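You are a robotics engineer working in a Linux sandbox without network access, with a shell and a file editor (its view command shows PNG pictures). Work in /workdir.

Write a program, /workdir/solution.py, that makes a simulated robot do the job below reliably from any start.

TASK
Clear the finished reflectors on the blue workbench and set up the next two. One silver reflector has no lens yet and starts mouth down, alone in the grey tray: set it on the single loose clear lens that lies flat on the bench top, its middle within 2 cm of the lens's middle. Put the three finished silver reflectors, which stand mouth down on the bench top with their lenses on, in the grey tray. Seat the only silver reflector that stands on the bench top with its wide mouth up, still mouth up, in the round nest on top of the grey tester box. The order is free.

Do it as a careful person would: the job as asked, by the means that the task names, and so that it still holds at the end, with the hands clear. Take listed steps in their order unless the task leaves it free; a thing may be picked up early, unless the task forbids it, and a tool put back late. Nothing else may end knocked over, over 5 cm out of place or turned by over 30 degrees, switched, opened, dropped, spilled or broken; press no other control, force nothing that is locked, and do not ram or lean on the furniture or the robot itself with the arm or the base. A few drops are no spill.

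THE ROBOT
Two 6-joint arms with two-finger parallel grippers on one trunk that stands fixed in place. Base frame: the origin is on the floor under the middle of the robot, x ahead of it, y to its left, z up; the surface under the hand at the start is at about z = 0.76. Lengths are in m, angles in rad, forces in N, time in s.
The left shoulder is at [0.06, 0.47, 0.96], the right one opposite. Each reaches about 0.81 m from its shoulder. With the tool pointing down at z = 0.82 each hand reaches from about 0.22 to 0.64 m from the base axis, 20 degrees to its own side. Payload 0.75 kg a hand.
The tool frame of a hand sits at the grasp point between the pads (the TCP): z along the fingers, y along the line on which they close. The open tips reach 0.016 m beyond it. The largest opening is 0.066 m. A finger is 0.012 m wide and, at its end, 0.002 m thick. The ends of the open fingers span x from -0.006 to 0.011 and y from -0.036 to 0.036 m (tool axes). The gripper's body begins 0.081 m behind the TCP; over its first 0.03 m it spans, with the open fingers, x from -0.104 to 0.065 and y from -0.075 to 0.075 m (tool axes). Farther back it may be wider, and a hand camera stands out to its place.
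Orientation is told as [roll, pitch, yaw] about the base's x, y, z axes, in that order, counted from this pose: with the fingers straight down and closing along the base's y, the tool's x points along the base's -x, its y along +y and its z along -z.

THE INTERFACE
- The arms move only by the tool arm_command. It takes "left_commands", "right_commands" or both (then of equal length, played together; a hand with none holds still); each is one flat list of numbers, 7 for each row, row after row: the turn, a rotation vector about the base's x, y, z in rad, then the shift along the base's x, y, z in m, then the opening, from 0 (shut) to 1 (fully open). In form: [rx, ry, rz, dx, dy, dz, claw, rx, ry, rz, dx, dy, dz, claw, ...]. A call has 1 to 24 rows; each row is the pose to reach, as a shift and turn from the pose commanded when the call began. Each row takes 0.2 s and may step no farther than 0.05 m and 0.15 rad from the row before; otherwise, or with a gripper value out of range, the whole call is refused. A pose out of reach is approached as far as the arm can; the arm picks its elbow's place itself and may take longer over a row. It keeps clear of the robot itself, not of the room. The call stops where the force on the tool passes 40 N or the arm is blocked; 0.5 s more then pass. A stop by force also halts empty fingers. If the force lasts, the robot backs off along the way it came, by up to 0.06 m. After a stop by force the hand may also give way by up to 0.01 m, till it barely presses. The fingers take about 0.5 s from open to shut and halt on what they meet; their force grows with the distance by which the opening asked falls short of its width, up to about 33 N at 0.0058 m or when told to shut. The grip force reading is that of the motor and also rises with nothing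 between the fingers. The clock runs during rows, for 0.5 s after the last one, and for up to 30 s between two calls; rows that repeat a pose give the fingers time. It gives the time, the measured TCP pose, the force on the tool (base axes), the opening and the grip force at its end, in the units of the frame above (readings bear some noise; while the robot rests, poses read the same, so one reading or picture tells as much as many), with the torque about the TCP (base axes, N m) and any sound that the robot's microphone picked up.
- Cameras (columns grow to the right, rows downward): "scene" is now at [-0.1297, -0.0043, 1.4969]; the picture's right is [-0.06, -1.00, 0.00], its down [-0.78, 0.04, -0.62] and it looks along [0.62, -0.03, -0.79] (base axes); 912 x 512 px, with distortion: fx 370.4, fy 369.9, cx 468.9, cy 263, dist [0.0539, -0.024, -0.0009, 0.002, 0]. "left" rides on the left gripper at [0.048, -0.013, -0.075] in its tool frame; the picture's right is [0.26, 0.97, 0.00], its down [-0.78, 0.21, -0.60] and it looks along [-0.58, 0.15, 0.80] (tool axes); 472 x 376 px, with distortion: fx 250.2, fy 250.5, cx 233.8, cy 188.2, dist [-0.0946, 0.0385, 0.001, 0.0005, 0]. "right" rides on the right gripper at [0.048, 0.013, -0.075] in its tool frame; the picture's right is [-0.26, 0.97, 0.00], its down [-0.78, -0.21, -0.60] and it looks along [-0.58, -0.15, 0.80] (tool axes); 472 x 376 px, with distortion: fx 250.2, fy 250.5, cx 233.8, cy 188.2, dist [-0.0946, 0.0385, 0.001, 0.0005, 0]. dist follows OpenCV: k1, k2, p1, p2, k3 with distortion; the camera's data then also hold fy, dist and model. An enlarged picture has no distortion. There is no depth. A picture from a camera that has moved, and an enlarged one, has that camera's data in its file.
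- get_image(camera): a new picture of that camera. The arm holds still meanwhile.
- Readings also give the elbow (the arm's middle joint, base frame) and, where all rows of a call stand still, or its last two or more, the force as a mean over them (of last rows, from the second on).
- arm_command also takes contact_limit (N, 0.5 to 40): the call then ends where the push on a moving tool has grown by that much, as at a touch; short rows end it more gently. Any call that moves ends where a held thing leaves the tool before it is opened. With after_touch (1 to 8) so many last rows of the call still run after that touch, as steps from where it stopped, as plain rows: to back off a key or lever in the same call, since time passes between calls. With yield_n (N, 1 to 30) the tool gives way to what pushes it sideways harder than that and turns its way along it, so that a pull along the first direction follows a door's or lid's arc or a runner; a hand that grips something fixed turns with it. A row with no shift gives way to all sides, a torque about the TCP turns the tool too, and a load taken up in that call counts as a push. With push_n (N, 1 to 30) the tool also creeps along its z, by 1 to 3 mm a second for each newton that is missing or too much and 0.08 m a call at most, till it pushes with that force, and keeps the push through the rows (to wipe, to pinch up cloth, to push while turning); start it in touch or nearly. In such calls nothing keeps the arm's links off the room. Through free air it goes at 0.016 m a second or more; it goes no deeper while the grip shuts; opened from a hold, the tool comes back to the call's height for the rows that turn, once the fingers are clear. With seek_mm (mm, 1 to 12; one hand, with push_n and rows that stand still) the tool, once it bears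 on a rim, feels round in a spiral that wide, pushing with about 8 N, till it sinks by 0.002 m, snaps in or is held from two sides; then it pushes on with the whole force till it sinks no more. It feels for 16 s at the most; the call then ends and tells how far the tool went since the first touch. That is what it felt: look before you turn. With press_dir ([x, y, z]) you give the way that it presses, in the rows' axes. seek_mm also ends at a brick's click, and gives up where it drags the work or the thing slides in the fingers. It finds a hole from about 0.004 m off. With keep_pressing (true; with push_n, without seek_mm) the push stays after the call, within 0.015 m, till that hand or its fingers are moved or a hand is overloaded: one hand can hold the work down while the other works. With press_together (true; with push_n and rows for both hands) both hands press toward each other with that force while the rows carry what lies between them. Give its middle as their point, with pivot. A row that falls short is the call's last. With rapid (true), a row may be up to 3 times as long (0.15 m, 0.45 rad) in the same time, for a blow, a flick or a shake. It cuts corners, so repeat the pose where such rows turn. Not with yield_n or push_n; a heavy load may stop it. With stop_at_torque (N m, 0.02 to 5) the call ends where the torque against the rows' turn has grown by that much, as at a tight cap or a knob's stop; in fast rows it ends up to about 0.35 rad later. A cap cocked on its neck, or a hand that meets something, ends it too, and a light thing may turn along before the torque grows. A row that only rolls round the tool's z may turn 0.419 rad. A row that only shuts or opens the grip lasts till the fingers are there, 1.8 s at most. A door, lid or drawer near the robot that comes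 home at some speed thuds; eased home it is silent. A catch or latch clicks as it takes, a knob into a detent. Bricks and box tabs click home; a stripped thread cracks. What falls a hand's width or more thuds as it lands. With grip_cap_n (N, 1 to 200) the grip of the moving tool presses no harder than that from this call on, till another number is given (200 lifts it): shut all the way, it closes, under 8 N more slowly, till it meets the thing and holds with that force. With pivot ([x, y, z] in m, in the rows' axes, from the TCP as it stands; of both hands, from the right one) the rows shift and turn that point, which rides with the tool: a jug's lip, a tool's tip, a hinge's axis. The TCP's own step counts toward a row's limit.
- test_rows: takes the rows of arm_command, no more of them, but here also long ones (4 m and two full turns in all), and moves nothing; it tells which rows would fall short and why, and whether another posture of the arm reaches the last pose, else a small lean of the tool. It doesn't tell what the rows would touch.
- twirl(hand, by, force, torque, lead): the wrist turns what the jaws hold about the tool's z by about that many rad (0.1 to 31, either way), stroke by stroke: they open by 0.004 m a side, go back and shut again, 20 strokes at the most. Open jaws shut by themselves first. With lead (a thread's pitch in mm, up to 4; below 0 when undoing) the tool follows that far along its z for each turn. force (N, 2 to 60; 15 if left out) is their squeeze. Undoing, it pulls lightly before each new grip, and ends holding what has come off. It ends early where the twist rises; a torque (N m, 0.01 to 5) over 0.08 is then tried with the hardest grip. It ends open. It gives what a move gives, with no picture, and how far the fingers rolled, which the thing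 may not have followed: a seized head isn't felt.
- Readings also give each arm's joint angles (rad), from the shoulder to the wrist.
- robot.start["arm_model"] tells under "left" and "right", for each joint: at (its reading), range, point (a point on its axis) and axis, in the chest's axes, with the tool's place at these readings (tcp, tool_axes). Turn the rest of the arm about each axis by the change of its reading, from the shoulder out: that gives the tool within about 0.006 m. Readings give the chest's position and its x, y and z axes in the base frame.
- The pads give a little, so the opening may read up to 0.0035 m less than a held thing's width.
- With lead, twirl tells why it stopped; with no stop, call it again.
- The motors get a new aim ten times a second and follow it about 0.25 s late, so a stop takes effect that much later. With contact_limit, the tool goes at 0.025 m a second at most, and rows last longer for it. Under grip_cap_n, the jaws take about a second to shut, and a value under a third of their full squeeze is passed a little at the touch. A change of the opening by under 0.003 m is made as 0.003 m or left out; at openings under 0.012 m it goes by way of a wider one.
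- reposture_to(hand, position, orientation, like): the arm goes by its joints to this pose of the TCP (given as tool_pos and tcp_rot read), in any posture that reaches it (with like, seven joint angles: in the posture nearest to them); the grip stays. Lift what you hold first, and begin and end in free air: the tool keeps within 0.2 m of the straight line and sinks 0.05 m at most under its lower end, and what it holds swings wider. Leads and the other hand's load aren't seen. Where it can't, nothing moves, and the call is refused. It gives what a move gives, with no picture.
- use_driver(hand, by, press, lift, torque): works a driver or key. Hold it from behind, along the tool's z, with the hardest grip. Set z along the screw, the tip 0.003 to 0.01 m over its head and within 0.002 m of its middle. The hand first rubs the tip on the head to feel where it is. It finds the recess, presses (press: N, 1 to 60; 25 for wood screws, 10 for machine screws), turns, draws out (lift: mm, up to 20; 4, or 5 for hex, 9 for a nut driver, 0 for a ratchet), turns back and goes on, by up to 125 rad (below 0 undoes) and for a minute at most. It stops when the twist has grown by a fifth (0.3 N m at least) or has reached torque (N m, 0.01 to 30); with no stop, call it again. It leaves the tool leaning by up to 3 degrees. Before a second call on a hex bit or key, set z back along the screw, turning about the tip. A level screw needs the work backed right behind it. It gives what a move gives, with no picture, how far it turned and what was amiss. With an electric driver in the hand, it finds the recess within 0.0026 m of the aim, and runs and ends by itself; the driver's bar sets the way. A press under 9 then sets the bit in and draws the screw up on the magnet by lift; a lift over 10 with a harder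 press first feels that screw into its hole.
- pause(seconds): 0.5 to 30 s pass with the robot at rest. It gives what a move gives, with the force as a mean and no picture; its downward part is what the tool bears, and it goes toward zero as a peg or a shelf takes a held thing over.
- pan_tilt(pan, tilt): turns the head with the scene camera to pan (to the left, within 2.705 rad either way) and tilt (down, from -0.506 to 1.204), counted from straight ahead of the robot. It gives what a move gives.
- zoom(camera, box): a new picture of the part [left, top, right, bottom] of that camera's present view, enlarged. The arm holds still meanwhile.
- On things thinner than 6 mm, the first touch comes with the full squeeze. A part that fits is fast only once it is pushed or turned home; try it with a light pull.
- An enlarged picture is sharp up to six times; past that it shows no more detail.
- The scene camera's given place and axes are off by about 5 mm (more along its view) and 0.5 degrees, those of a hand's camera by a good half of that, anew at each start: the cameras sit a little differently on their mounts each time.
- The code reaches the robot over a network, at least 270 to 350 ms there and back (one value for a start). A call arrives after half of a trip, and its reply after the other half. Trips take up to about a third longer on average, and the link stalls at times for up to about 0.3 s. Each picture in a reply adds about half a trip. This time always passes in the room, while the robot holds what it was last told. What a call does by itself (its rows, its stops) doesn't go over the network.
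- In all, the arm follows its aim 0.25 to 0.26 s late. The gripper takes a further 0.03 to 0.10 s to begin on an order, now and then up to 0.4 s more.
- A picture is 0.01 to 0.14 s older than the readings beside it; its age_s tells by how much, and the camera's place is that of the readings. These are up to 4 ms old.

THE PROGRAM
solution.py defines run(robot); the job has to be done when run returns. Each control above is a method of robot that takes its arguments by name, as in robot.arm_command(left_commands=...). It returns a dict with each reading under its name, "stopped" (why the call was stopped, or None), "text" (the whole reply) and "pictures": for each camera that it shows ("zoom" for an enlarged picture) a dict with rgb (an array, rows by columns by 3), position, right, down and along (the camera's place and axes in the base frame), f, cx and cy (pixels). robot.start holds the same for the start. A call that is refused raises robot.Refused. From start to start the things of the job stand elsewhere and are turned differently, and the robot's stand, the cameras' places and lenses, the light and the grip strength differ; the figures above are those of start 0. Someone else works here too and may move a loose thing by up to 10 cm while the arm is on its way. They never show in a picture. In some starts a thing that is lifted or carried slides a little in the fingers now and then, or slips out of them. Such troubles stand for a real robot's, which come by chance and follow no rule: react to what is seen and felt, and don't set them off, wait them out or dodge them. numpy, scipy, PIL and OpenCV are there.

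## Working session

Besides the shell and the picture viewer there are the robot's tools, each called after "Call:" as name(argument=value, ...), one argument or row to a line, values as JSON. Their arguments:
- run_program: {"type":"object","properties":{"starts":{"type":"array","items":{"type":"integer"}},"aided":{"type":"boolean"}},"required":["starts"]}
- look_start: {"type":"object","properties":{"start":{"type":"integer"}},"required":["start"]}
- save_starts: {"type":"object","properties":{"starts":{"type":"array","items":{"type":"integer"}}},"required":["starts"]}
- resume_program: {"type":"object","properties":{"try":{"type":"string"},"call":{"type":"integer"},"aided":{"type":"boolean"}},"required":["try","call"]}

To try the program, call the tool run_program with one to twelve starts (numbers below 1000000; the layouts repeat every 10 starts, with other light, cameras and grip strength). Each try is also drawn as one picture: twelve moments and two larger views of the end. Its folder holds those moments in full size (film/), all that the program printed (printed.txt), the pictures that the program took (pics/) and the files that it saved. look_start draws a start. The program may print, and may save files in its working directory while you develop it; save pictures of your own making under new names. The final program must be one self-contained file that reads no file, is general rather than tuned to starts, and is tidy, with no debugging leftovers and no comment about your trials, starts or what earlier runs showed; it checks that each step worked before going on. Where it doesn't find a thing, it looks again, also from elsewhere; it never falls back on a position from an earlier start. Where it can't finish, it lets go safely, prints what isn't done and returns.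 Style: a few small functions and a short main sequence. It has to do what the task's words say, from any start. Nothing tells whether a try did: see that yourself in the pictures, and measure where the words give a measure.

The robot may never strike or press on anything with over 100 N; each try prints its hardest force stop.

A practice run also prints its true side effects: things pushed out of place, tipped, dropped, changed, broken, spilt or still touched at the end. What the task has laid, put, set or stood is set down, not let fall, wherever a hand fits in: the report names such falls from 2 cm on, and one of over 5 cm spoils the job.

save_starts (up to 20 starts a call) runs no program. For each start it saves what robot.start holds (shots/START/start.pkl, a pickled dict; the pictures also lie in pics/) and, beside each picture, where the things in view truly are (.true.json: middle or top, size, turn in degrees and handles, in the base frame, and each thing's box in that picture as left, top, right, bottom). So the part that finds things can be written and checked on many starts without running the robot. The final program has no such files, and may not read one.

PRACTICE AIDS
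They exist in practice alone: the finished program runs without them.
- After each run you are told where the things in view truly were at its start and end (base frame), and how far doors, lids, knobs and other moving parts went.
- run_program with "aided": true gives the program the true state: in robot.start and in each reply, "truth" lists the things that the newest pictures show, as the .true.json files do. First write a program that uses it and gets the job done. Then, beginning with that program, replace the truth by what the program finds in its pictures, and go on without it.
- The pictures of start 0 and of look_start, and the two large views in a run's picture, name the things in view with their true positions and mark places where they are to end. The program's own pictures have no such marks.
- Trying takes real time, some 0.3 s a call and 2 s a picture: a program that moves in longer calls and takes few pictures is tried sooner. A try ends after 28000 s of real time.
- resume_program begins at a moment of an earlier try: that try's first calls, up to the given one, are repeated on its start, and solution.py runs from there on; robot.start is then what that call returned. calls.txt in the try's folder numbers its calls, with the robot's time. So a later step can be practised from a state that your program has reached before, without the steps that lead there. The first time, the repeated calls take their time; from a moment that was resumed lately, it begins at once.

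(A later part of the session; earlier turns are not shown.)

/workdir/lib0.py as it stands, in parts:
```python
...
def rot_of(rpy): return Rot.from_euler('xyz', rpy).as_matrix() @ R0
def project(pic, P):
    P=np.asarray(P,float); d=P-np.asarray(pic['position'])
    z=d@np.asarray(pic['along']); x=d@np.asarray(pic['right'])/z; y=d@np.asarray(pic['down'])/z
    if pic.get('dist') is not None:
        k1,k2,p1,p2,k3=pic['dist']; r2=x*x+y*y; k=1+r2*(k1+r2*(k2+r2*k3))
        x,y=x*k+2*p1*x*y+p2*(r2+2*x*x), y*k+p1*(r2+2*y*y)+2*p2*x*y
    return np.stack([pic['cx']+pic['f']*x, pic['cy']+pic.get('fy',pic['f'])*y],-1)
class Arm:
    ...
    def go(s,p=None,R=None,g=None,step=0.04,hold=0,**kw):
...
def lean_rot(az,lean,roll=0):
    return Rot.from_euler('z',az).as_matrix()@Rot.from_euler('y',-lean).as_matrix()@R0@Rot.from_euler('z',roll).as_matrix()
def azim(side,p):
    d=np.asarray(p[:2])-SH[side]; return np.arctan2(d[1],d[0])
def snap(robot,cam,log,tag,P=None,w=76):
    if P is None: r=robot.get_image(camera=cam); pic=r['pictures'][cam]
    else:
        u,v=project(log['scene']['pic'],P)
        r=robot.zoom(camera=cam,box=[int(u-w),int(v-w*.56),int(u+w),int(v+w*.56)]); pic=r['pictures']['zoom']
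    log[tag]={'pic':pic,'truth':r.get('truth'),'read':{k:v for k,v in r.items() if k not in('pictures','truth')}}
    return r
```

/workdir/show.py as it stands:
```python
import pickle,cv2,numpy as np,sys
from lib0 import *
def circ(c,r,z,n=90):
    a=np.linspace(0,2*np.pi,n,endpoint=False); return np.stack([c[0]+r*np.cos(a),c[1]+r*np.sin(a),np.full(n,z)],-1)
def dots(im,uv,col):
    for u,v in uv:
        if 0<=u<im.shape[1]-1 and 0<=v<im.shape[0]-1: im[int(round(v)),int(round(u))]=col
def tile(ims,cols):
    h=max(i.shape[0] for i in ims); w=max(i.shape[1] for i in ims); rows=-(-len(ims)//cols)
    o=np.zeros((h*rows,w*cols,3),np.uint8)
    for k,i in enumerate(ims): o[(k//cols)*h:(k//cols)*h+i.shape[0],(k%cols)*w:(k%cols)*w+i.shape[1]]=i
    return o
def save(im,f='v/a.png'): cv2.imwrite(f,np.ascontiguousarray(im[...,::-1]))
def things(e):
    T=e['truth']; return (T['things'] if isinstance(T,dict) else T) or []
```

View /workdir/v/a.png

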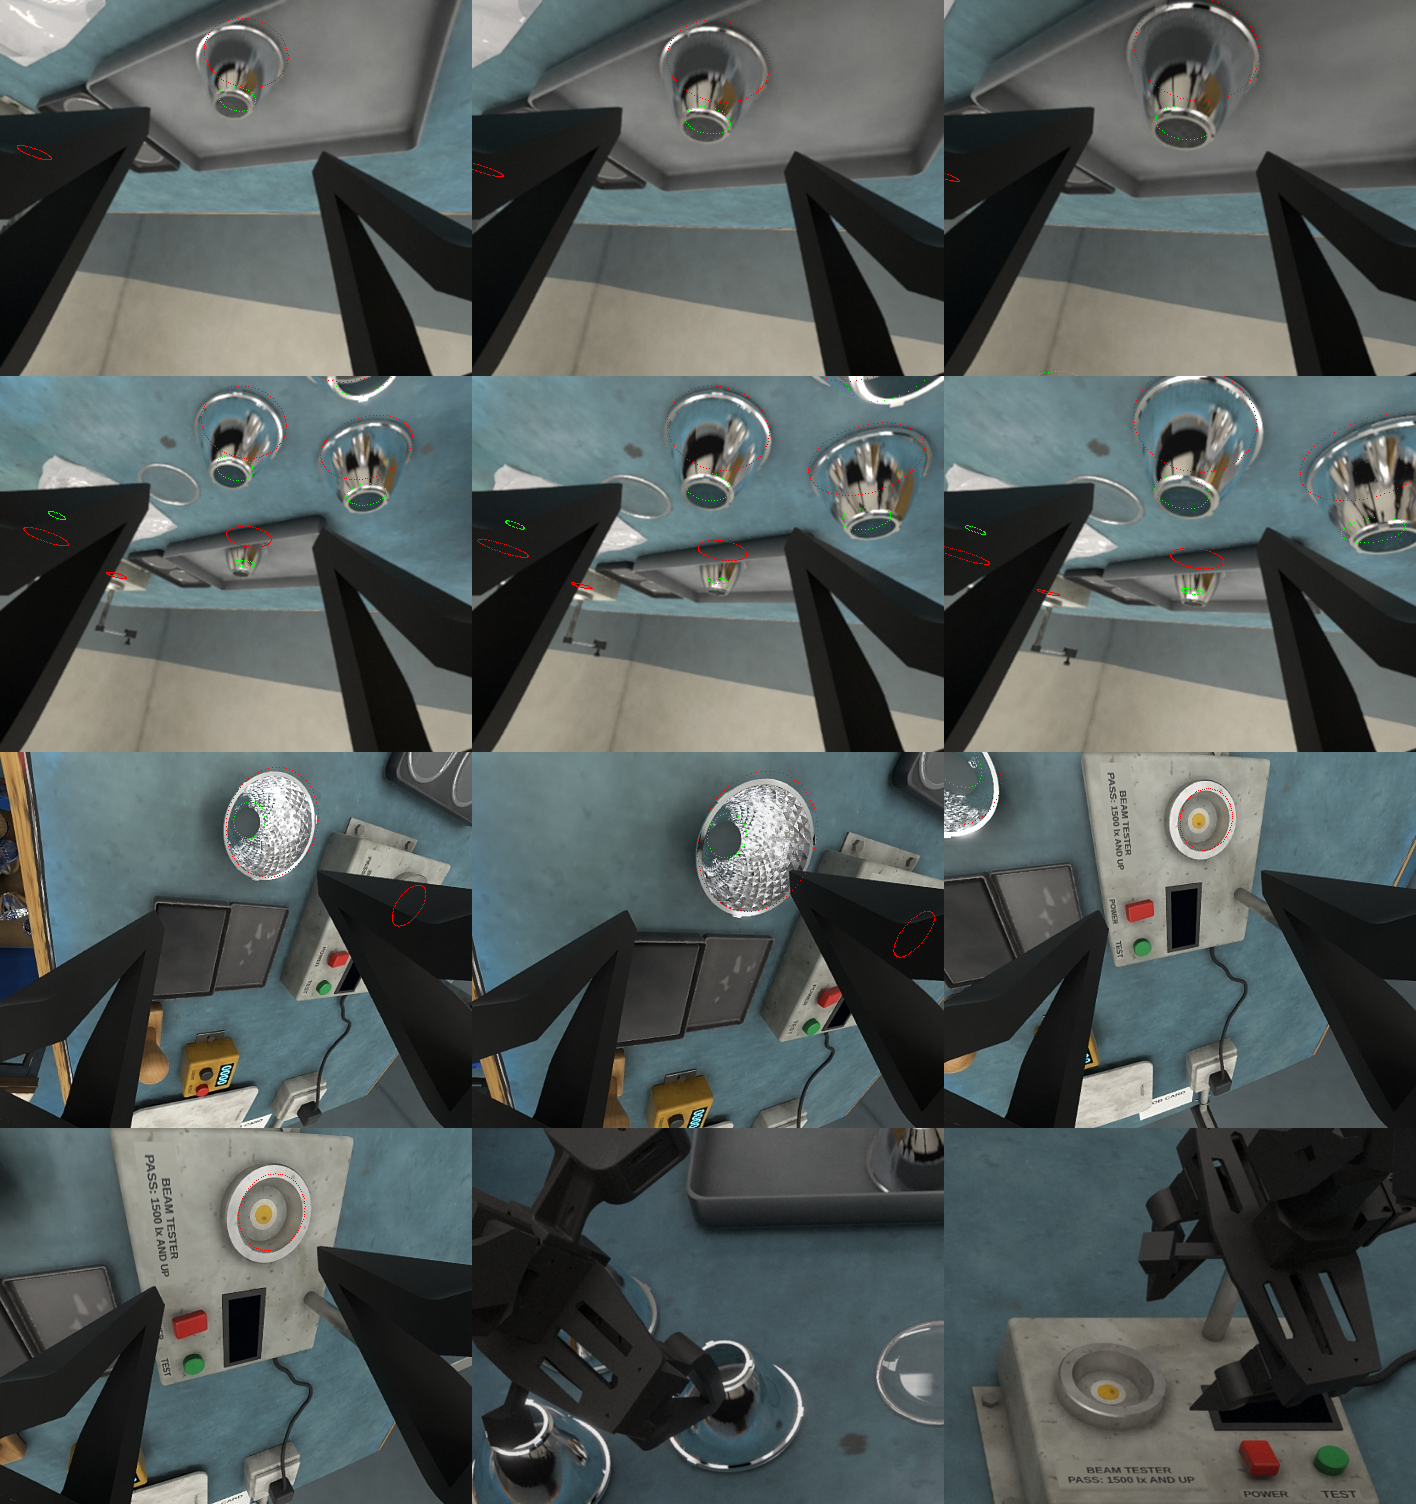

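```bash
cd /workdir; cat >> lib0.py <<'EOF'
def hsnap(robot,cam,log,tag,P,w=110):
    snap(robot,cam,log,tag); pic=log[tag]['pic']
    u,v=project(pic,P); u=np.clip(u,w,472-w); h=w*.8; v=np.clip(v,h,376-h)
    r=robot.zoom(camera=cam,box=[int(u-w),int(v-h),int(u+w),int(v+h)]); log[tag]['zoom']=r['pictures']['zoom']
EOF
cat > ex3.py <<'EOF'
def run(robot):
    L,Rr=Arm(robot,'left'),Arm(robot,'right'); log={}
    L.go([0.27,0.42,1.08],rot_of([0,0,0])); Rr.go([0.27,-0.45,1.08],rot_of([0,0,0]))
    robot.pan_tilt(pan=0,tilt=0.9)
    r=snap(robot,'scene',log,'scene'); T=r['truth']; T=T['things'] if isinstance(T,dict) else T
    snap(robot,'scene',log,'zl',[.47,.14,.76],152); snap(robot,'scene',log,'zr',[.47,-.2,.76],152)
    bare=[t['centre'] for t in T if t['name']=='reflector' and t['tilt']>90][0]
    up=[t['centre'] for t in T if t['name']=='reflector' and t['tilt']<90][0]
    fin=sorted([t['centre'] for t in T if t['name']=='finished reflector'],key=lambda c:c[1])
    L.go([.33,.2,1.03],lean_rot(-.6,.6))
    for g in (0,.4,1):
        L.go(g=g,hold=3); hsnap(robot,'left',log,f'Lg{g}',L.p+.01*L.R[:,2],140)
    for tag,c in [('bare',bare),('fin',fin[0])]:
        az=azim('left',c); R=lean_rot(az,.62); e=np.array([np.cos(az),np.sin(az),0]); n=np.array([c[0],c[1],.81])
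        for k,(b,h) in enumerate([(.06,.06),(.02,.025)]):
            r=L.go(n-b*e+[0,0,h+.012],R,hold=2); hsnap(robot,'left',log,f'{tag}{k}',n-[0,0,.025])
        L.go(L.p+[0,0,.06])
    L.go([.33,.2,1.03],lean_rot(-.6,.6)); L.go([0.27,0.42,1.08],rot_of([0,0,0]))
    Rr.go([.42,-.25,1.0],lean_rot(.5,.35,np.pi/2))
    for g in (0,1,.4):
        Rr.go(g=g,hold=3); hsnap(robot,'right',log,f'Rg{g}',Rr.p+.01*Rr.R[:,2],140)
    for tag,c,z in [('up',up,.807),('nest',[.59,-.305],.852)]:
        az=azim('right',c); R=lean_rot(az,.35,np.pi/2); e=np.array([np.cos(az),np.sin(az),0]); n=np.array([c[0],c[1],z])-.035*e
        for k,h in enumerate([.08,.035]):
            r=Rr.go(n-h*R[:,2],R,hold=2); hsnap(robot,'right',log,f'{tag}{k}',[c[0],c[1],.81])
        Rr.go(Rr.p+[0,0,.06])
    pickle.dump(log,open('log.pkl','wb'))
EOF
cat lib0.py ex3.py > solution.py
```

```text
(no output)
```

Call:
run_program(
  starts=[0,1,2,3,4,5,6,7,8,9],
  aided=true,
)

```text
start 0: the program ran to its end; ended at 69 s after 56 calls; force stops 0; side effects: none; picture: runs/004_start0/film.png
truly, at the start (base frame, m): reflector middle [0.578, 0.067, 0.787], turned -61.0 degrees; unbagged clear lens middle [0.415, 0.052, 0.761], turned -88.0 degrees; finished reflector middle [0.385, 0.165, 0.786], turned -90.0 degrees; grey work tray top [0.62, 0.07, 0.764], turned -88.0 degrees; finished reflector middle [0.45, 0.255, 0.786], turned -50.0 degrees; finished reflector middle [0.345, 0.265, 0.786], turned -10.0 degrees; reflector middle [0.407, -0.267, 0.783], turned -97.0 degrees; tester nest top [0.59, -0.305, 0.805], turned -90.0 degrees; clear lens middle [0.385, 0.165, 0.761], turned -90.0 degrees; clear lens middle [0.345, 0.265, 0.761], turned -10.0 degrees; clear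 lens middle [0.45, 0.255, 0.761], turned -50.0 degrees; right flap of the packing carton middle [0.566, 0.36, 0.905], turned to 30.0 degrees (shut -90.0, open 120.0); front flap of the packing carton middle [0.397, 0.448, 0.899], turned to 35.0 degrees (shut -90.0, open 120.0); bagged clear lens middle [0.391, -0.095, 0.774], turned -5.0 degrees; bagged clear lens middle [0.388, -0.096, 0.772], turned -22.0 degrees; bagged clear lens middle [0.386, -0.093, 0.769], turned -39.0 degrees
truly, at the end (base frame, m): reflector middle [0.578, 0.067, 0.787], turned -61.0 degrees; unbagged clear lens middle [0.415, 0.052, 0.761], turned -88.0 degrees; finished reflector middle [0.385, 0.165, 0.786], turned -90.0 degrees; grey work tray top [0.62, 0.07, 0.764], turned -88.0 degrees; finished reflector middle [0.45, 0.255, 0.786], turned -50.0 degrees; finished reflector middle [0.345, 0.265, 0.786], turned -10.0 degrees; reflector middle [0.407, -0.267, 0.783], turned -97.0 degrees; tester nest top [0.59, -0.305, 0.805], turned -90.0 degrees; power switch middle [0.531, -0.38, 0.81], turned to -12.0 degrees (shut -12.0, open 12.0); test button middle [0.53, -0.422, 0.809], slid to -0.0 (shut 0.0, open 0.003); sensor arm middle [0.711, -0.374, 0.913], turned to 120.0 degrees (shut 0.0, open 120.0); front flap of the packing carton middle [0.397, 0.448, 0.899], turned to 35.0 degrees (shut -90.0, open 120.0); ink pad middle [0.405, -0.395, 0.768], turned -90.0 degrees; frosted lens middle [0.59, -0.148, 0.765], turned -90.0 degrees; black lens tray middle [0.635, -0.15, 0.769], turned -93.0 degrees; frosted lens middle [0.678, -0.152, 0.765], turned -90.0 degrees
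truly, parts that move: right flap of the packing carton turns from -90 (shut) to 120 (open) degrees: 30 at the start, 30 to 30 on the way, 30 at the end; front flap of the packing carton turns from -90 (shut) to 120 (open) degrees: 35 at the start, 35 to 35 on the way, 35 at the end; count button slides from 0 (shut) to 3 (open) mm: -0 at the start, -0 to -0 on the way, -0 at the end; reset button slides from 0 (shut) to 3 (open) mm: -0 at the start, -0 to -0 on the way, -0 at the end; left flap of the packing carton turns from -90 (shut) to 120 (open) degrees: 25 at the start, 25 to 25 on the way, 25 at the end; power switch turns from -12 (shut) to 12 (open) degrees: -12 at the start, -12 to -12 on the way, -12 at the end; test button slides from 0 (shut) to 3 (open) mm: -0 at the start, -0 to -0 on the way, -0 at the end; sensor arm turns from 0 (shut) to 120 (open) degrees: 120 at the start, 120 to 120 on the way, 120 at the end

start 1: the program ran to its end; ended at 65 s after 56 calls; force stops 0; side effects: none; picture: runs/004_start1/film.png
truly, at the start (base frame, m): reflector middle [0.578, 0.067, 0.787], turned -61.0 degrees; unbagged clear lens middle [0.465, 0.085, 0.761], turned -90.0 degrees; finished reflector middle [0.385, 0.165, 0.786], turned -90.0 degrees; grey work tray top [0.62, 0.07, 0.764], turned -88.0 degrees; finished reflector middle [0.45, 0.255, 0.786], turned -50.0 degrees; finished reflector middle [0.345, 0.265, 0.786], turned -10.0 degrees; reflector middle [0.424, -0.249, 0.783], turned -76.0 degrees; tester nest top [0.59, -0.305, 0.805], turned -90.0 degrees; clear lens middle [0.385, 0.165, 0.761], turned -90.0 degrees; clear lens middle [0.345, 0.265, 0.761], turned -10.0 degrees; clear lens middle [0.45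, 0.255, 0.761], turned -50.0 degrees; bagged clear lens middle [0.391, -0.095, 0.774], turned -5.0 degrees; bagged clear lens middle [0.388, -0.096, 0.772], turned -22.0 degrees; front flap of the packing carton middle [0.397, 0.449, 0.899], turned to 35.0 degrees (shut -90.0, open 120.0); bagged clear lens middle [0.386, -0.093, 0.769], turned -39.0 degrees; bagged clear lens middle [0.383, -0.095, 0.767], turned -56.0 degrees
truly, at the end (base frame, m): reflector middle [0.578, 0.067, 0.787], turned -61.0 degrees; unbagged clear lens middle [0.465, 0.085, 0.761], turned -90.0 degrees; finished reflector middle [0.385, 0.165, 0.786], turned -90.0 degrees; grey work tray top [0.62, 0.07, 0.764], turned -88.0 degrees; finished reflector middle [0.45, 0.255, 0.786], turned -50.0 degrees; finished reflector middle [0.345, 0.265, 0.786], turned -10.0 degrees; reflector middle [0.424, -0.249, 0.783], turned -76.0 degrees; tester nest top [0.59, -0.305, 0.805], turned -90.0 degrees; power switch middle [0.531, -0.38, 0.81], turned to -12.0 degrees (shut -12.0, open 12.0); test button middle [0.53, -0.422, 0.809], slid to -0.0 (shut 0.0, open 0.003); sensor arm middle [0.711, -0.374, 0.913], turned to 120.0 degrees (shut 0.0, open 120.0); front flap of the packing carton middle [0.397, 0.449, 0.899], turned to 35.0 degrees (shut -90.0, open 120.0); ink pad middle [0.405, -0.395, 0.768], turned -90.0 degrees; frosted lens middle [0.59, -0.148, 0.765], turned -90.0 degrees; black lens tray middle [0.635, -0.15, 0.769], turned -93.0 degrees; frosted lens middle [0.678, -0.152, 0.765], turned -90.0 degrees
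truly, parts that move: front flap of the packing carton turns from -90 (shut) to 120 (open) degrees: 35 at the start, 35 to 35 on the way, 35 at the end; count button slides from 0 (shut) to 3 (open) mm: -0 at the start, -0 to -0 on the way, -0 at the end; right flap of the packing carton turns from -90 (shut) to 120 (open) degrees: 30 at the start, 30 to 30 on the way, 30 at the end; left flap of the packing carton turns from -90 (shut) to 120 (open) degrees: 25 at the start, 25 to 25 on the way, 25 at the end; power switch turns from -12 (shut) to 12 (open) degrees: -12 at the start, -12 to -12 on the way, -12 at the end; test button slides from 0 (shut) to 3 (open) mm: -0 at the start, -0 to -0 on the way, -0 at the end; sensor arm turns from 0 (shut) to 120 (open) degrees: 120 at the start, 120 to 120 on the way, 120 at the end

start 2: the program ran to its end; ended at 62 s after 56 calls; force stops 0; side effects: none; picture: runs/004_start2/film.png
truly, at the start (base frame, m): reflector middle [0.578, 0.067, 0.787], turned -61.0 degrees; unbagged clear lens middle [0.338, 0.066, 0.761], turned 70.0 degrees; finished reflector middle [0.385, 0.165, 0.786], turned -90.0 degrees; grey work tray top [0.62, 0.07, 0.764], turned -88.0 degrees; finished reflector middle [0.45, 0.255, 0.786], turned -50.0 degrees; finished reflector middle [0.345, 0.265, 0.786], turned -10.0 degrees; reflector middle [0.454, -0.277, 0.783], turned 164.0 degrees; tester nest top [0.59, -0.305, 0.805], turned -90.0 degrees; bagged clear lens middle [0.391, -0.095, 0.774], turned -5.0 degrees; bagged clear lens middle [0.388, -0.096, 0.772], turned -22.0 degrees; bagged clear lens middle [0.386, -0.093, 0.769], turned -39.0 degrees; bagged clear lens middle [0.383, -0.095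, 0.767], turned -56.0 degrees; bagged clear lens middle [0.381, -0.092, 0.764], turned -73.0 degrees; bagged clear lens middle [0.379, -0.093, 0.762], turned -90.0 degrees; clear lens middle [0.345, 0.265, 0.761], turned -10.0 degrees; front flap of the packing carton middle [0.397, 0.449, 0.899], turned to 35.0 degrees (shut -90.0, open 120.0)
truly, at the end (base frame, m): reflector middle [0.578, 0.067, 0.787], turned -61.0 degrees; unbagged clear lens middle [0.338, 0.066, 0.761], turned 70.0 degrees; finished reflector middle [0.385, 0.165, 0.786], turned -90.0 degrees; grey work tray top [0.62, 0.07, 0.764], turned -88.0 degrees; finished reflector middle [0.45, 0.255, 0.786], turned -50.0 degrees; finished reflector middle [0.345, 0.265, 0.786], turned -10.0 degrees; reflector middle [0.454, -0.277, 0.783], turned 164.0 degrees; tester nest top [0.59, -0.305, 0.805], turned -90.0 degrees; power switch middle [0.531, -0.38, 0.81], turned to -12.0 degrees (shut -12.0, open 12.0); test button middle [0.53, -0.422, 0.809], slid to -0.0 (shut 0.0, open 0.003); sensor arm middle [0.711, -0.374, 0.913], turned to 120.0 degrees (shut 0.0, open 120.0); front flap of the packing carton middle [0.397, 0.449, 0.899], turned to 35.0 degrees (shut -90.0, open 120.0); ink pad middle [0.405, -0.395, 0.768], turned -90.0 degrees; frosted lens middle [0.59, -0.148, 0.765], turned -90.0 degrees; black lens tray middle [0.635, -0.15, 0.769], turned -93.0 degrees; frosted lens middle [0.678, -0.152, 0.765], turned -90.0 degrees
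truly, parts that move: front flap of the packing carton turns from -90 (shut) to 120 (open) degrees: 35 at the start, 35 to 35 on the way, 35 at the end; count button slides from 0 (shut) to 3 (open) mm: -0 at the start, -0 to -0 on the way, -0 at the end; right flap of the packing carton turns from -90 (shut) to 120 (open) degrees: 30 at the start, 30 to 30 on the way, 30 at the end; left flap of the packing carton turns from -90 (shut) to 120 (open) degrees: 25 at the start, 25 to 25 on the way, 25 at the end; power switch turns from -12 (shut) to 12 (open) degrees: -12 at the start, -12 to -12 on the way, -12 at the end; test button slides from 0 (shut) to 3 (open) mm: -0 at the start, -0 to -0 on the way, -0 at the end; sensor arm turns from 0 (shut) to 120 (open) degrees: 120 at the start, 120 to 120 on the way, 120 at the end

start 3: the program ran to its end; ended at 61 s after 56 calls; force stops 0; side effects: none; picture: runs/004_start3/film.png
truly, at the start (base frame, m): reflector middle [0.578, 0.067, 0.787], turned -61.0 degrees; unbagged clear lens middle [0.429, 0.064, 0.761], turned 90.0 degrees; finished reflector middle [0.385, 0.165, 0.786], turned -90.0 degrees; grey work tray top [0.62, 0.07, 0.764], turned -88.0 degrees; finished reflector middle [0.45, 0.255, 0.786], turned -50.0 degrees; finished reflector middle [0.345, 0.265, 0.786], turned -10.0 degrees; reflector middle [0.417, -0.235, 0.783], turned 160.0 degrees; tester nest top [0.59, -0.305, 0.805], turned -90.0 degrees; bagged clear lens middle [0.391, -0.095, 0.774], turned -5.0 degrees; bagged clear lens middle [0.388, -0.096, 0.772], turned -22.0 degrees; bagged clear lens middle [0.386, -0.093, 0.769], turned -39.0 degrees; bagged clear lens middle [0.383, -0.095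, 0.767], turned -56.0 degrees; bagged clear lens middle [0.381, -0.092, 0.764], turned -73.0 degrees; bagged clear lens middle [0.379, -0.093, 0.762], turned -90.0 degrees; lens bag middle [0.404, -0.084, 0.77]; front flap of the packing carton middle [0.397, 0.448, 0.899], turned to 35.0 degrees (shut -90.0, open 120.0)
truly, at the end (base frame, m): reflector middle [0.578, 0.067, 0.787], turned -61.0 degrees; unbagged clear lens middle [0.429, 0.064, 0.761], turned 90.0 degrees; finished reflector middle [0.385, 0.165, 0.786], turned -90.0 degrees; grey work tray top [0.62, 0.07, 0.764], turned -88.0 degrees; finished reflector middle [0.45, 0.255, 0.786], turned -50.0 degrees; finished reflector middle [0.345, 0.265, 0.786], turned -10.0 degrees; reflector middle [0.417, -0.235, 0.783], turned 160.0 degrees; tester nest top [0.59, -0.305, 0.805], turned -90.0 degrees; power switch middle [0.531, -0.38, 0.81], turned to -12.0 degrees (shut -12.0, open 12.0); test button middle [0.53, -0.422, 0.809], slid to -0.0 (shut 0.0, open 0.003); sensor arm middle [0.711, -0.374, 0.913], turned to 120.0 degrees (shut 0.0, open 120.0); front flap of the packing carton middle [0.397, 0.448, 0.899], turned to 35.0 degrees (shut -90.0, open 120.0); ink pad middle [0.405, -0.395, 0.768], turned -90.0 degrees; frosted lens middle [0.59, -0.148, 0.765], turned -90.0 degrees; black lens tray middle [0.635, -0.15, 0.769], turned -93.0 degrees; frosted lens middle [0.678, -0.152, 0.765], turned -90.0 degrees
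truly, parts that move: front flap of the packing carton turns from -90 (shut) to 120 (open) degrees: 35 at the start, 35 to 35 on the way, 35 at the end; count button slides from 0 (shut) to 3 (open) mm: -0 at the start, -0 to -0 on the way, -0 at the end; right flap of the packing carton turns from -90 (shut) to 120 (open) degrees: 30 at the start, 30 to 30 on the way, 30 at the end; reset button slides from 0 (shut) to 3 (open) mm: -0 at the start, -0 to -0 on the way, -0 at the end; left flap of the packing carton turns from -90 (shut) to 120 (open) degrees: 25 at the start, 25 to 25 on the way, 25 at the end; power switch turns from -12 (shut) to 12 (open) degrees: -12 at the start, -12 to -12 on the way, -12 at the end; test button slides from 0 (shut) to 3 (open) mm: -0 at the start, -0 to -0 on the way, -0 at the end; sensor arm turns from 0 (shut) to 120 (open) degrees: 120 at the start, 120 to 120 on the way, 120 at the end

start 4: the program ran to its end; ended at 64 s after 56 calls; force stops 0; side effects: none; picture: runs/004_start4/film.png
truly, at the start (base frame, m): reflector middle [0.578, 0.067, 0.787], turned -61.0 degrees; unbagged clear lens middle [0.44, 0.063, 0.761], turned 67.0 degrees; finished reflector middle [0.385, 0.165, 0.786], turned -90.0 degrees; grey work tray top [0.62, 0.07, 0.764], turned -88.0 degrees; finished reflector middle [0.45, 0.255, 0.786], turned -50.0 degrees; finished reflector middle [0.345, 0.265, 0.786], turned -10.0 degrees; reflector middle [0.363, -0.249, 0.783], turned 51.0 degrees; tester nest top [0.59, -0.305, 0.805], turned -90.0 degrees; clear lens middle [0.345, 0.265, 0.761], turned -10.0 degrees; clear lens middle [0.385, 0.165, 0.761], turned -90.0 degrees; front flap of the packing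 carton middle [0.397, 0.449, 0.899], turned to 35.0 degrees (shut -90.0, open 120.0); clear lens middle [0.45, 0.255, 0.761], turned -50.0 degrees; right flap of the packing carton middle [0.565, 0.36, 0.905], turned to 30.0 degrees (shut -90.0, open 120.0); bagged clear lens middle [0.391, -0.095, 0.774], turned -5.0 degrees; bagged clear lens middle [0.388, -0.096, 0.772], turned -22.0 degrees; bagged clear lens middle [0.386, -0.093, 0.769], turned -39.0 degrees
truly, at the end (base frame, m): reflector middle [0.578, 0.067, 0.787], turned -61.0 degrees; unbagged clear lens middle [0.44, 0.063, 0.761], turned 67.0 degrees; finished reflector middle [0.385, 0.165, 0.786], turned -90.0 degrees; grey work tray top [0.62, 0.07, 0.764], turned -88.0 degrees; finished reflector middle [0.45, 0.255, 0.786], turned -50.0 degrees; finished reflector middle [0.345, 0.265, 0.786], turned -10.0 degrees; reflector middle [0.363, -0.249, 0.783], turned 51.0 degrees; tester nest top [0.59, -0.305, 0.805], turned -90.0 degrees; power switch middle [0.531, -0.38, 0.81], turned to -12.0 degrees (shut -12.0, open 12.0); test button middle [0.53, -0.422, 0.809], slid to -0.0 (shut 0.0, open 0.003); sensor arm middle [0.711, -0.374, 0.913], turned to 120.0 degrees (shut 0.0, open 120.0); front flap of the packing carton middle [0.397, 0.449, 0.899], turned to 35.0 degrees (shut -90.0, open 120.0); ink pad middle [0.405, -0.395, 0.768], turned -90.0 degrees; frosted lens middle [0.59, -0.148, 0.765], turned -90.0 degrees; black lens tray middle [0.635, -0.15, 0.769], turned -93.0 degrees; frosted lens middle [0.678, -0.152, 0.765], turned -90.0 degrees
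truly, parts that move: front flap of the packing carton turns from -90 (shut) to 120 (open) degrees: 35 at the start, 35 to 35 on the way, 35 at the end; right flap of the packing carton turns from -90 (shut) to 120 (open) degrees: 30 at the start, 30 to 30 on the way, 30 at the end; count button slides from 0 (shut) to 3 (open) mm: -0 at the start, -0 to -0 on the way, -0 at the end; reset button slides from 0 (shut) to 3 (open) mm: -0 at the start, -0 to -0 on the way, -0 at the end; power switch turns from -12 (shut) to 12 (open) degrees: -12 at the start, -12 to -12 on the way, -12 at the end; test button slides from 0 (shut) to 3 (open) mm: -0 at the start, -0 to -0 on the way, -0 at the end; sensor arm turns from 0 (shut) to 120 (open) degrees: 120 at the start, 120 to 120 on the way, 120 at the end

start 5: the program ran to its end; ended at 68 s after 56 calls; force stops 0; side effects: none; picture: runs/004_start5/film.png
truly, at the start (base frame, m): reflector middle [0.578, 0.067, 0.787], turned -61.0 degrees; unbagged clear lens middle [0.465, 0.085, 0.761], turned -90.0 degrees; finished reflector middle [0.385, 0.165, 0.786], turned -90.0 degrees; grey work tray top [0.62, 0.07, 0.764], turned -88.0 degrees; finished reflector middle [0.45, 0.255, 0.786], turned -50.0 degrees; finished reflector middle [0.345, 0.265, 0.786], turned -10.0 degrees; reflector middle [0.383, -0.274, 0.783], turned 81.0 degrees; tester nest top [0.59, -0.305, 0.805], turned -90.0 degrees; bagged clear lens middle [0.391, -0.095, 0.774], turned -5.0 degrees; bagged clear lens middle [0.388, -0.096, 0.772], turned -22.0 degrees; bagged clear lens middle [0.386, -0.093, 0.769], turned -39.0 degrees; bagged clear lens middle [0.383, -0.095, 0.767], turned -56.0 degrees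; bagged clear lens middle [0.381, -0.092, 0.764], turned -73.0 degrees; lens bag middle [0.404, -0.084, 0.77]; bagged clear lens middle [0.379, -0.093, 0.762], turned -90.0 degrees; clear lens middle [0.385, 0.165, 0.761], turned -90.0 degrees
truly, at the end (base frame, m): reflector middle [0.578, 0.067, 0.787], turned -61.0 degrees; unbagged clear lens middle [0.465, 0.085, 0.761], turned -90.0 degrees; finished reflector middle [0.385, 0.165, 0.786], turned -90.0 degrees; grey work tray top [0.62, 0.07, 0.764], turned -88.0 degrees; finished reflector middle [0.45, 0.255, 0.786], turned -50.0 degrees; finished reflector middle [0.345, 0.265, 0.786], turned -10.0 degrees; reflector middle [0.383, -0.274, 0.783], turned 81.0 degrees; tester nest top [0.59, -0.305, 0.805], turned -90.0 degrees; power switch middle [0.531, -0.38, 0.81], turned to -12.0 degrees (shut -12.0, open 12.0); test button middle [0.53, -0.422, 0.809], slid to -0.0 (shut 0.0, open 0.003); sensor arm middle [0.711, -0.374, 0.913], turned to 120.0 degrees (shut 0.0, open 120.0); front flap of the packing carton middle [0.397, 0.448, 0.899], turned to 35.0 degrees (shut -90.0, open 120.0); ink pad middle [0.405, -0.395, 0.768], turned -90.0 degrees; frosted lens middle [0.59, -0.148, 0.765], turned -90.0 degrees; black lens tray middle [0.635, -0.15, 0.769], turned -93.0 degrees; frosted lens middle [0.678, -0.152, 0.765], turned -90.0 degrees
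truly, parts that move: front flap of the packing carton turns from -90 (shut) to 120 (open) degrees: 35 at the start, 35 to 35 on the way, 35 at the end; count button slides from 0 (shut) to 3 (open) mm: -0 at the start, -0 to -0 on the way, -0 at the end; right flap of the packing carton turns from -90 (shut) to 120 (open) degrees: 30 at the start, 30 to 30 on the way, 30 at the end; reset button slides from 0 (shut) to 3 (open) mm: -0 at the start, -0 to -0 on the way, -0 at the end; power switch turns from -12 (shut) to 12 (open) degrees: -12 at the start, -12 to -12 on the way, -12 at the end; test button slides from 0 (shut) to 3 (open) mm: -0 at the start, -0 to -0 on the way, -0 at the end; sensor arm turns from 0 (shut) to 120 (open) degrees: 120 at the start, 120 to 120 on the way, 120 at the end

start 6: the program ran to its end; ended at 62 s after 56 calls; force stops 0; side effects: none; picture: runs/004_start6/film.png
truly, at the start (base frame, m): reflector middle [0.578, 0.067, 0.787], turned -61.0 degrees; unbagged clear lens middle [0.446, 0.057, 0.761], turned 155.0 degrees; finished reflector middle [0.385, 0.165, 0.786], turned -90.0 degrees; grey work tray top [0.62, 0.07, 0.764], turned -88.0 degrees; finished reflector middle [0.45, 0.255, 0.786], turned -50.0 degrees; finished reflector middle [0.345, 0.265, 0.786], turned -10.0 degrees; reflector middle [0.45, -0.221, 0.783], turned -99.0 degrees; tester nest top [0.59, -0.305, 0.805], turned -90.0 degrees; front flap of the packing carton middle [0.397, 0.448, 0.899], turned to 35.0 degrees (shut -90.0, open 120.0); clear lens middle [0.345, 0.265, 0.761], turned -10.0 degrees; right flap of the packing carton middle [0.566, 0.36, 0.905], turned to 30.0 degrees (shut -90.0, open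 120.0); clear lens middle [0.385, 0.165, 0.761], turned -90.0 degrees; clear lens middle [0.45, 0.255, 0.761], turned -50.0 degrees; bagged clear lens middle [0.391, -0.095, 0.774], turned -5.0 degrees; bagged clear lens middle [0.388, -0.096, 0.772], turned -22.0 degrees; bagged clear lens middle [0.386, -0.093, 0.769], turned -39.0 degrees
truly, at the end (base frame, m): reflector middle [0.578, 0.067, 0.787], turned -61.0 degrees; unbagged clear lens middle [0.446, 0.057, 0.761], turned 155.0 degrees; finished reflector middle [0.385, 0.165, 0.786], turned -90.0 degrees; grey work tray top [0.62, 0.07, 0.764], turned -88.0 degrees; finished reflector middle [0.45, 0.255, 0.786], turned -50.0 degrees; finished reflector middle [0.345, 0.265, 0.786], turned -10.0 degrees; reflector middle [0.45, -0.221, 0.783], turned -99.0 degrees; tester nest top [0.59, -0.305, 0.805], turned -90.0 degrees; power switch middle [0.531, -0.38, 0.81], turned to -12.0 degrees (shut -12.0, open 12.0); test button middle [0.53, -0.422, 0.809], slid to -0.0 (shut 0.0, open 0.003); sensor arm middle [0.711, -0.374, 0.913], turned to 120.0 degrees (shut 0.0, open 120.0); front flap of the packing carton middle [0.397, 0.448, 0.899], turned to 35.0 degrees (shut -90.0, open 120.0); ink pad middle [0.405, -0.395, 0.768], turned -90.0 degrees; frosted lens middle [0.59, -0.148, 0.765], turned -90.0 degrees; black lens tray middle [0.635, -0.15, 0.769], turned -93.0 degrees; frosted lens middle [0.678, -0.152, 0.765], turned -90.0 degrees
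truly, parts that move: front flap of the packing carton turns from -90 (shut) to 120 (open) degrees: 35 at the start, 35 to 35 on the way, 35 at the end; right flap of the packing carton turns from -90 (shut) to 120 (open) degrees: 30 at the start, 30 to 30 on the way, 30 at the end; count button slides from 0 (shut) to 3 (open) mm: -0 at the start, -0 to -0 on the way, -0 at the end; reset button slides from 0 (shut) to 3 (open) mm: -0 at the start, -0 to -0 on the way, -0 at the end; power switch turns from -12 (shut) to 12 (open) degrees: -12 at the start, -12 to -12 on the way, -12 at the end; test button slides from 0 (shut) to 3 (open) mm: -0 at the start, -0 to -0 on the way, -0 at the end; sensor arm turns from 0 (shut) to 120 (open) degrees: 120 at the start, 120 to 120 on the way, 120 at the end

start 7: the program ran to its end; ended at 63 s after 56 calls; force stops 0; side effects: none; picture: runs/004_start7/film.png
truly, at the start (base frame, m): reflector middle [0.578, 0.067, 0.787], turned -61.0 degrees; unbagged clear lens middle [0.465, 0.085, 0.761], turned -90.0 degrees; finished reflector middle [0.385, 0.165, 0.786], turned -90.0 degrees; grey work tray top [0.62, 0.07, 0.764], turned -88.0 degrees; finished reflector middle [0.45, 0.255, 0.786], turned -50.0 degrees; finished reflector middle [0.345, 0.265, 0.786], turned -10.0 degrees; reflector middle [0.453, -0.267, 0.783], turned -130.0 degrees; tester nest top [0.59, -0.305, 0.805], turned -90.0 degrees; bagged clear lens middle [0.391, -0.095, 0.774], turned -5.0 degrees; bagged clear lens middle [0.388, -0.096, 0.772], turned -22.0 degrees; bagged clear lens middle [0.386, -0.093, 0.769], turned -39.0 degrees; bagged clear lens middle [0.383, -0.095, 0.767], turned -56.0 degrees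; bagged clear lens middle [0.381, -0.092, 0.764], turned -73.0 degrees; bagged clear lens middle [0.379, -0.093, 0.762], turned -90.0 degrees; lens bag middle [0.404, -0.084, 0.77]; clear lens middle [0.385, 0.165, 0.761], turned -90.0 degrees
truly, at the end (base frame, m): reflector middle [0.578, 0.067, 0.787], turned -61.0 degrees; unbagged clear lens middle [0.465, 0.085, 0.761], turned -90.0 degrees; finished reflector middle [0.385, 0.165, 0.786], turned -90.0 degrees; grey work tray top [0.62, 0.07, 0.764], turned -88.0 degrees; finished reflector middle [0.45, 0.255, 0.786], turned -50.0 degrees; finished reflector middle [0.345, 0.265, 0.786], turned -10.0 degrees; reflector middle [0.453, -0.267, 0.783], turned -130.0 degrees; tester nest top [0.59, -0.305, 0.805], turned -90.0 degrees; power switch middle [0.531, -0.38, 0.81], turned to -12.0 degrees (shut -12.0, open 12.0); test button middle [0.53, -0.422, 0.809], slid to -0.0 (shut 0.0, open 0.003); sensor arm middle [0.711, -0.374, 0.913], turned to 120.0 degrees (shut 0.0, open 120.0); front flap of the packing carton middle [0.397, 0.448, 0.899], turned to 35.0 degrees (shut -90.0, open 120.0); ink pad middle [0.405, -0.395, 0.768], turned -90.0 degrees; frosted lens middle [0.59, -0.148, 0.765], turned -90.0 degrees; black lens tray middle [0.635, -0.15, 0.769], turned -93.0 degrees; frosted lens middle [0.678, -0.152, 0.765], turned -90.0 degrees
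truly, parts that move: front flap of the packing carton turns from -90 (shut) to 120 (open) degrees: 35 at the start, 35 to 35 on the way, 35 at the end; count button slides from 0 (shut) to 3 (open) mm: -0 at the start, -0 to -0 on the way, -0 at the end; right flap of the packing carton turns from -90 (shut) to 120 (open) degrees: 30 at the start, 30 to 30 on the way, 30 at the end; reset button slides from 0 (shut) to 3 (open) mm: -0 at the start, -0 to -0 on the way, -0 at the end; power switch turns from -12 (shut) to 12 (open) degrees: -12 at the start, -12 to -12 on the way, -12 at the end; test button slides from 0 (shut) to 3 (open) mm: -0 at the start, -0 to -0 on the way, -0 at the end; sensor arm turns from 0 (shut) to 120 (open) degrees: 120 at the start, 120 to 120 on the way, 120 at the end

start 8: the program ran to its end; ended at 63 s after 56 calls; force stops 0; side effects: none; picture: runs/004_start8/film.png
truly, at the start (base frame, m): reflector middle [0.578, 0.067, 0.787], turned -61.0 degrees; unbagged clear lens middle [0.456, 0.065, 0.761], turned -3.0 degrees; finished reflector middle [0.385, 0.165, 0.786], turned -90.0 degrees; grey work tray top [0.62, 0.07, 0.764], turned -88.0 degrees; finished reflector middle [0.45, 0.255, 0.786], turned -50.0 degrees; finished reflector middle [0.345, 0.265, 0.786], turned -10.0 degrees; reflector middle [0.47, -0.222, 0.783], turned 78.0 degrees; tester nest top [0.59, -0.305, 0.805], turned -90.0 degrees; front flap of the packing carton middle [0.397, 0.448, 0.899], turned to 35.0 degrees (shut -90.0, open 120.0); bagged clear lens middle [0.391, -0.095, 0.774], turned -5.0 degrees; right flap of the packing carton middle [0.566, 0.36, 0.905], turned to 30.0 degrees (shut -90.0,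 open 120.0); bagged clear lens middle [0.388, -0.096, 0.772], turned -22.0 degrees; bagged clear lens middle [0.386, -0.093, 0.769], turned -39.0 degrees; bagged clear lens middle [0.383, -0.095, 0.767], turned -56.0 degrees; clear lens middle [0.345, 0.265, 0.761], turned -10.0 degrees; bagged clear lens middle [0.381, -0.092, 0.764], turned -73.0 degrees
truly, at the end (base frame, m): reflector middle [0.578, 0.067, 0.787], turned -61.0 degrees; unbagged clear lens middle [0.456, 0.065, 0.761], turned -3.0 degrees; finished reflector middle [0.385, 0.165, 0.786], turned -90.0 degrees; grey work tray top [0.62, 0.07, 0.764], turned -88.0 degrees; finished reflector middle [0.45, 0.255, 0.786], turned -50.0 degrees; finished reflector middle [0.345, 0.265, 0.786], turned -10.0 degrees; reflector middle [0.47, -0.222, 0.783], turned 78.0 degrees; tester nest top [0.59, -0.305, 0.805], turned -90.0 degrees; power switch middle [0.531, -0.38, 0.81], turned to -12.0 degrees (shut -12.0, open 12.0); test button middle [0.53, -0.422, 0.809], slid to -0.0 (shut 0.0, open 0.003); sensor arm middle [0.711, -0.374, 0.913], turned to 120.0 degrees (shut 0.0, open 120.0); front flap of the packing carton middle [0.397, 0.448, 0.899], turned to 35.0 degrees (shut -90.0, open 120.0); ink pad middle [0.405, -0.395, 0.768], turned -90.0 degrees; frosted lens middle [0.59, -0.148, 0.765], turned -90.0 degrees; black lens tray middle [0.635, -0.15, 0.769], turned -93.0 degrees; frosted lens middle [0.678, -0.152, 0.765], turned -90.0 degrees
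truly, parts that move: front flap of the packing carton turns from -90 (shut) to 120 (open) degrees: 35 at the start, 35 to 35 on the way, 35 at the end; right flap of the packing carton turns from -90 (shut) to 120 (open) degrees: 30 at the start, 30 to 30 on the way, 30 at the end; count button slides from 0 (shut) to 3 (open) mm: -0 at the start, -0 to -0 on the way, -0 at the end; reset button slides from 0 (shut) to 3 (open) mm: -0 at the start, -0 to -0 on the way, -0 at the end; power switch turns from -12 (shut) to 12 (open) degrees: -12 at the start, -12 to -12 on the way, -12 at the end; test button slides from 0 (shut) to 3 (open) mm: -0 at the start, -0 to -0 on the way, -0 at the end; sensor arm turns from 0 (shut) to 120 (open) degrees: 120 at the start, 120 to 120 on the way, 120 at the end

start 9: the program ran to its end; ended at 63 s after 56 calls; force stops 0; side effects: none; picture: runs/004_start9/film.png
truly, at the start (base frame, m): reflector middle [0.578, 0.067, 0.787], turned -61.0 degrees; unbagged clear lens middle [0.387, 0.062, 0.761], turned 37.0 degrees; finished reflector middle [0.385, 0.165, 0.786], turned -90.0 degrees; grey work tray top [0.62, 0.07, 0.764], turned -88.0 degrees; finished reflector middle [0.45, 0.255, 0.786], turned -50.0 degrees; finished reflector middle [0.345, 0.265, 0.786], turned -10.0 degrees; reflector middle [0.321, -0.268, 0.783], turned -32.0 degrees; tester nest top [0.59, -0.305, 0.805], turned -90.0 degrees; front flap of the packing carton middle [0.397, 0.449, 0.899], turned to 35.0 degrees (shut -90.0, open 120.0); bagged clear lens middle [0.391, -0.095, 0.774], turned -5.0 degrees; bagged clear lens middle [0.388, -0.096, 0.772], turned -22.0 degrees; clear lens middle [0.385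, 0.165, 0.761], turned -90.0 degrees; clear lens middle [0.345, 0.265, 0.761], turned -10.0 degrees; bagged clear lens middle [0.386, -0.093, 0.769], turned -39.0 degrees; bagged clear lens middle [0.383, -0.095, 0.767], turned -56.0 degrees; bagged clear lens middle [0.381, -0.092, 0.764], turned -73.0 degrees
truly, at the end (base frame, m): reflector middle [0.578, 0.067, 0.787], turned -61.0 degrees; unbagged clear lens middle [0.387, 0.062, 0.761], turned 37.0 degrees; finished reflector middle [0.385, 0.165, 0.786], turned -90.0 degrees; grey work tray top [0.62, 0.07, 0.764], turned -88.0 degrees; finished reflector middle [0.45, 0.255, 0.786], turned -50.0 degrees; finished reflector middle [0.345, 0.265, 0.786], turned -10.0 degrees; reflector middle [0.321, -0.268, 0.783], turned -32.0 degrees; tester nest top [0.59, -0.305, 0.805], turned -90.0 degrees; power switch middle [0.531, -0.38, 0.81], turned to -12.0 degrees (shut -12.0, open 12.0); test button middle [0.53, -0.422, 0.809], slid to -0.0 (shut 0.0, open 0.003); sensor arm middle [0.711, -0.374, 0.913], turned to 120.0 degrees (shut 0.0, open 120.0); front flap of the packing carton middle [0.397, 0.449, 0.899], turned to 35.0 degrees (shut -90.0, open 120.0); ink pad middle [0.405, -0.395, 0.768], turned -90.0 degrees; frosted lens middle [0.59, -0.148, 0.765], turned -90.0 degrees; black lens tray middle [0.635, -0.15, 0.769], turned -93.0 degrees; frosted lens middle [0.678, -0.152, 0.765], turned -90.0 degrees
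truly, parts that move: front flap of the packing carton turns from -90 (shut) to 120 (open) degrees: 35 at the start, 35 to 35 on the way, 35 at the end; right flap of the packing carton turns from -90 (shut) to 120 (open) degrees: 30 at the start, 30 to 30 on the way, 30 at the end; count button slides from 0 (shut) to 3 (open) mm: -0 at the start, -0 to -0 on the way, -0 at the end; reset button slides from 0 (shut) to 3 (open) mm: -0 at the start, -0 to -0 on the way, -0 at the end; power switch turns from -12 (shut) to 12 (open) degrees: -12 at the start, -12 to -12 on the way, -12 at the end; test button slides from 0 (shut) to 3 (open) mm: -0 at the start, -0 to -0 on the way, -0 at the end; sensor arm turns from 0 (shut) to 120 (open) degrees: 120 at the start, 120 to 120 on the way, 120 at the end
```

```bash
cd /workdir; python3 - <<'EOF'
from show import *
ims=[]
for s in [0,2,5,6,9]:
    log=pickle.load(open(f'runs/004_start{s}/log.pkl','rb'))
    for tag in ['Lg1','Lg0','bare1','fin1','up1','nest1']:
        ims.append(cv2.resize(log[tag]['zoom']['rgb'],(315,251),interpolation=cv2.INTER_AREA))
print(log['up1']['zoom']['rgb'].shape)
save(tile(ims,6))
EOF
```

```text
(376, 472, 3)
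```

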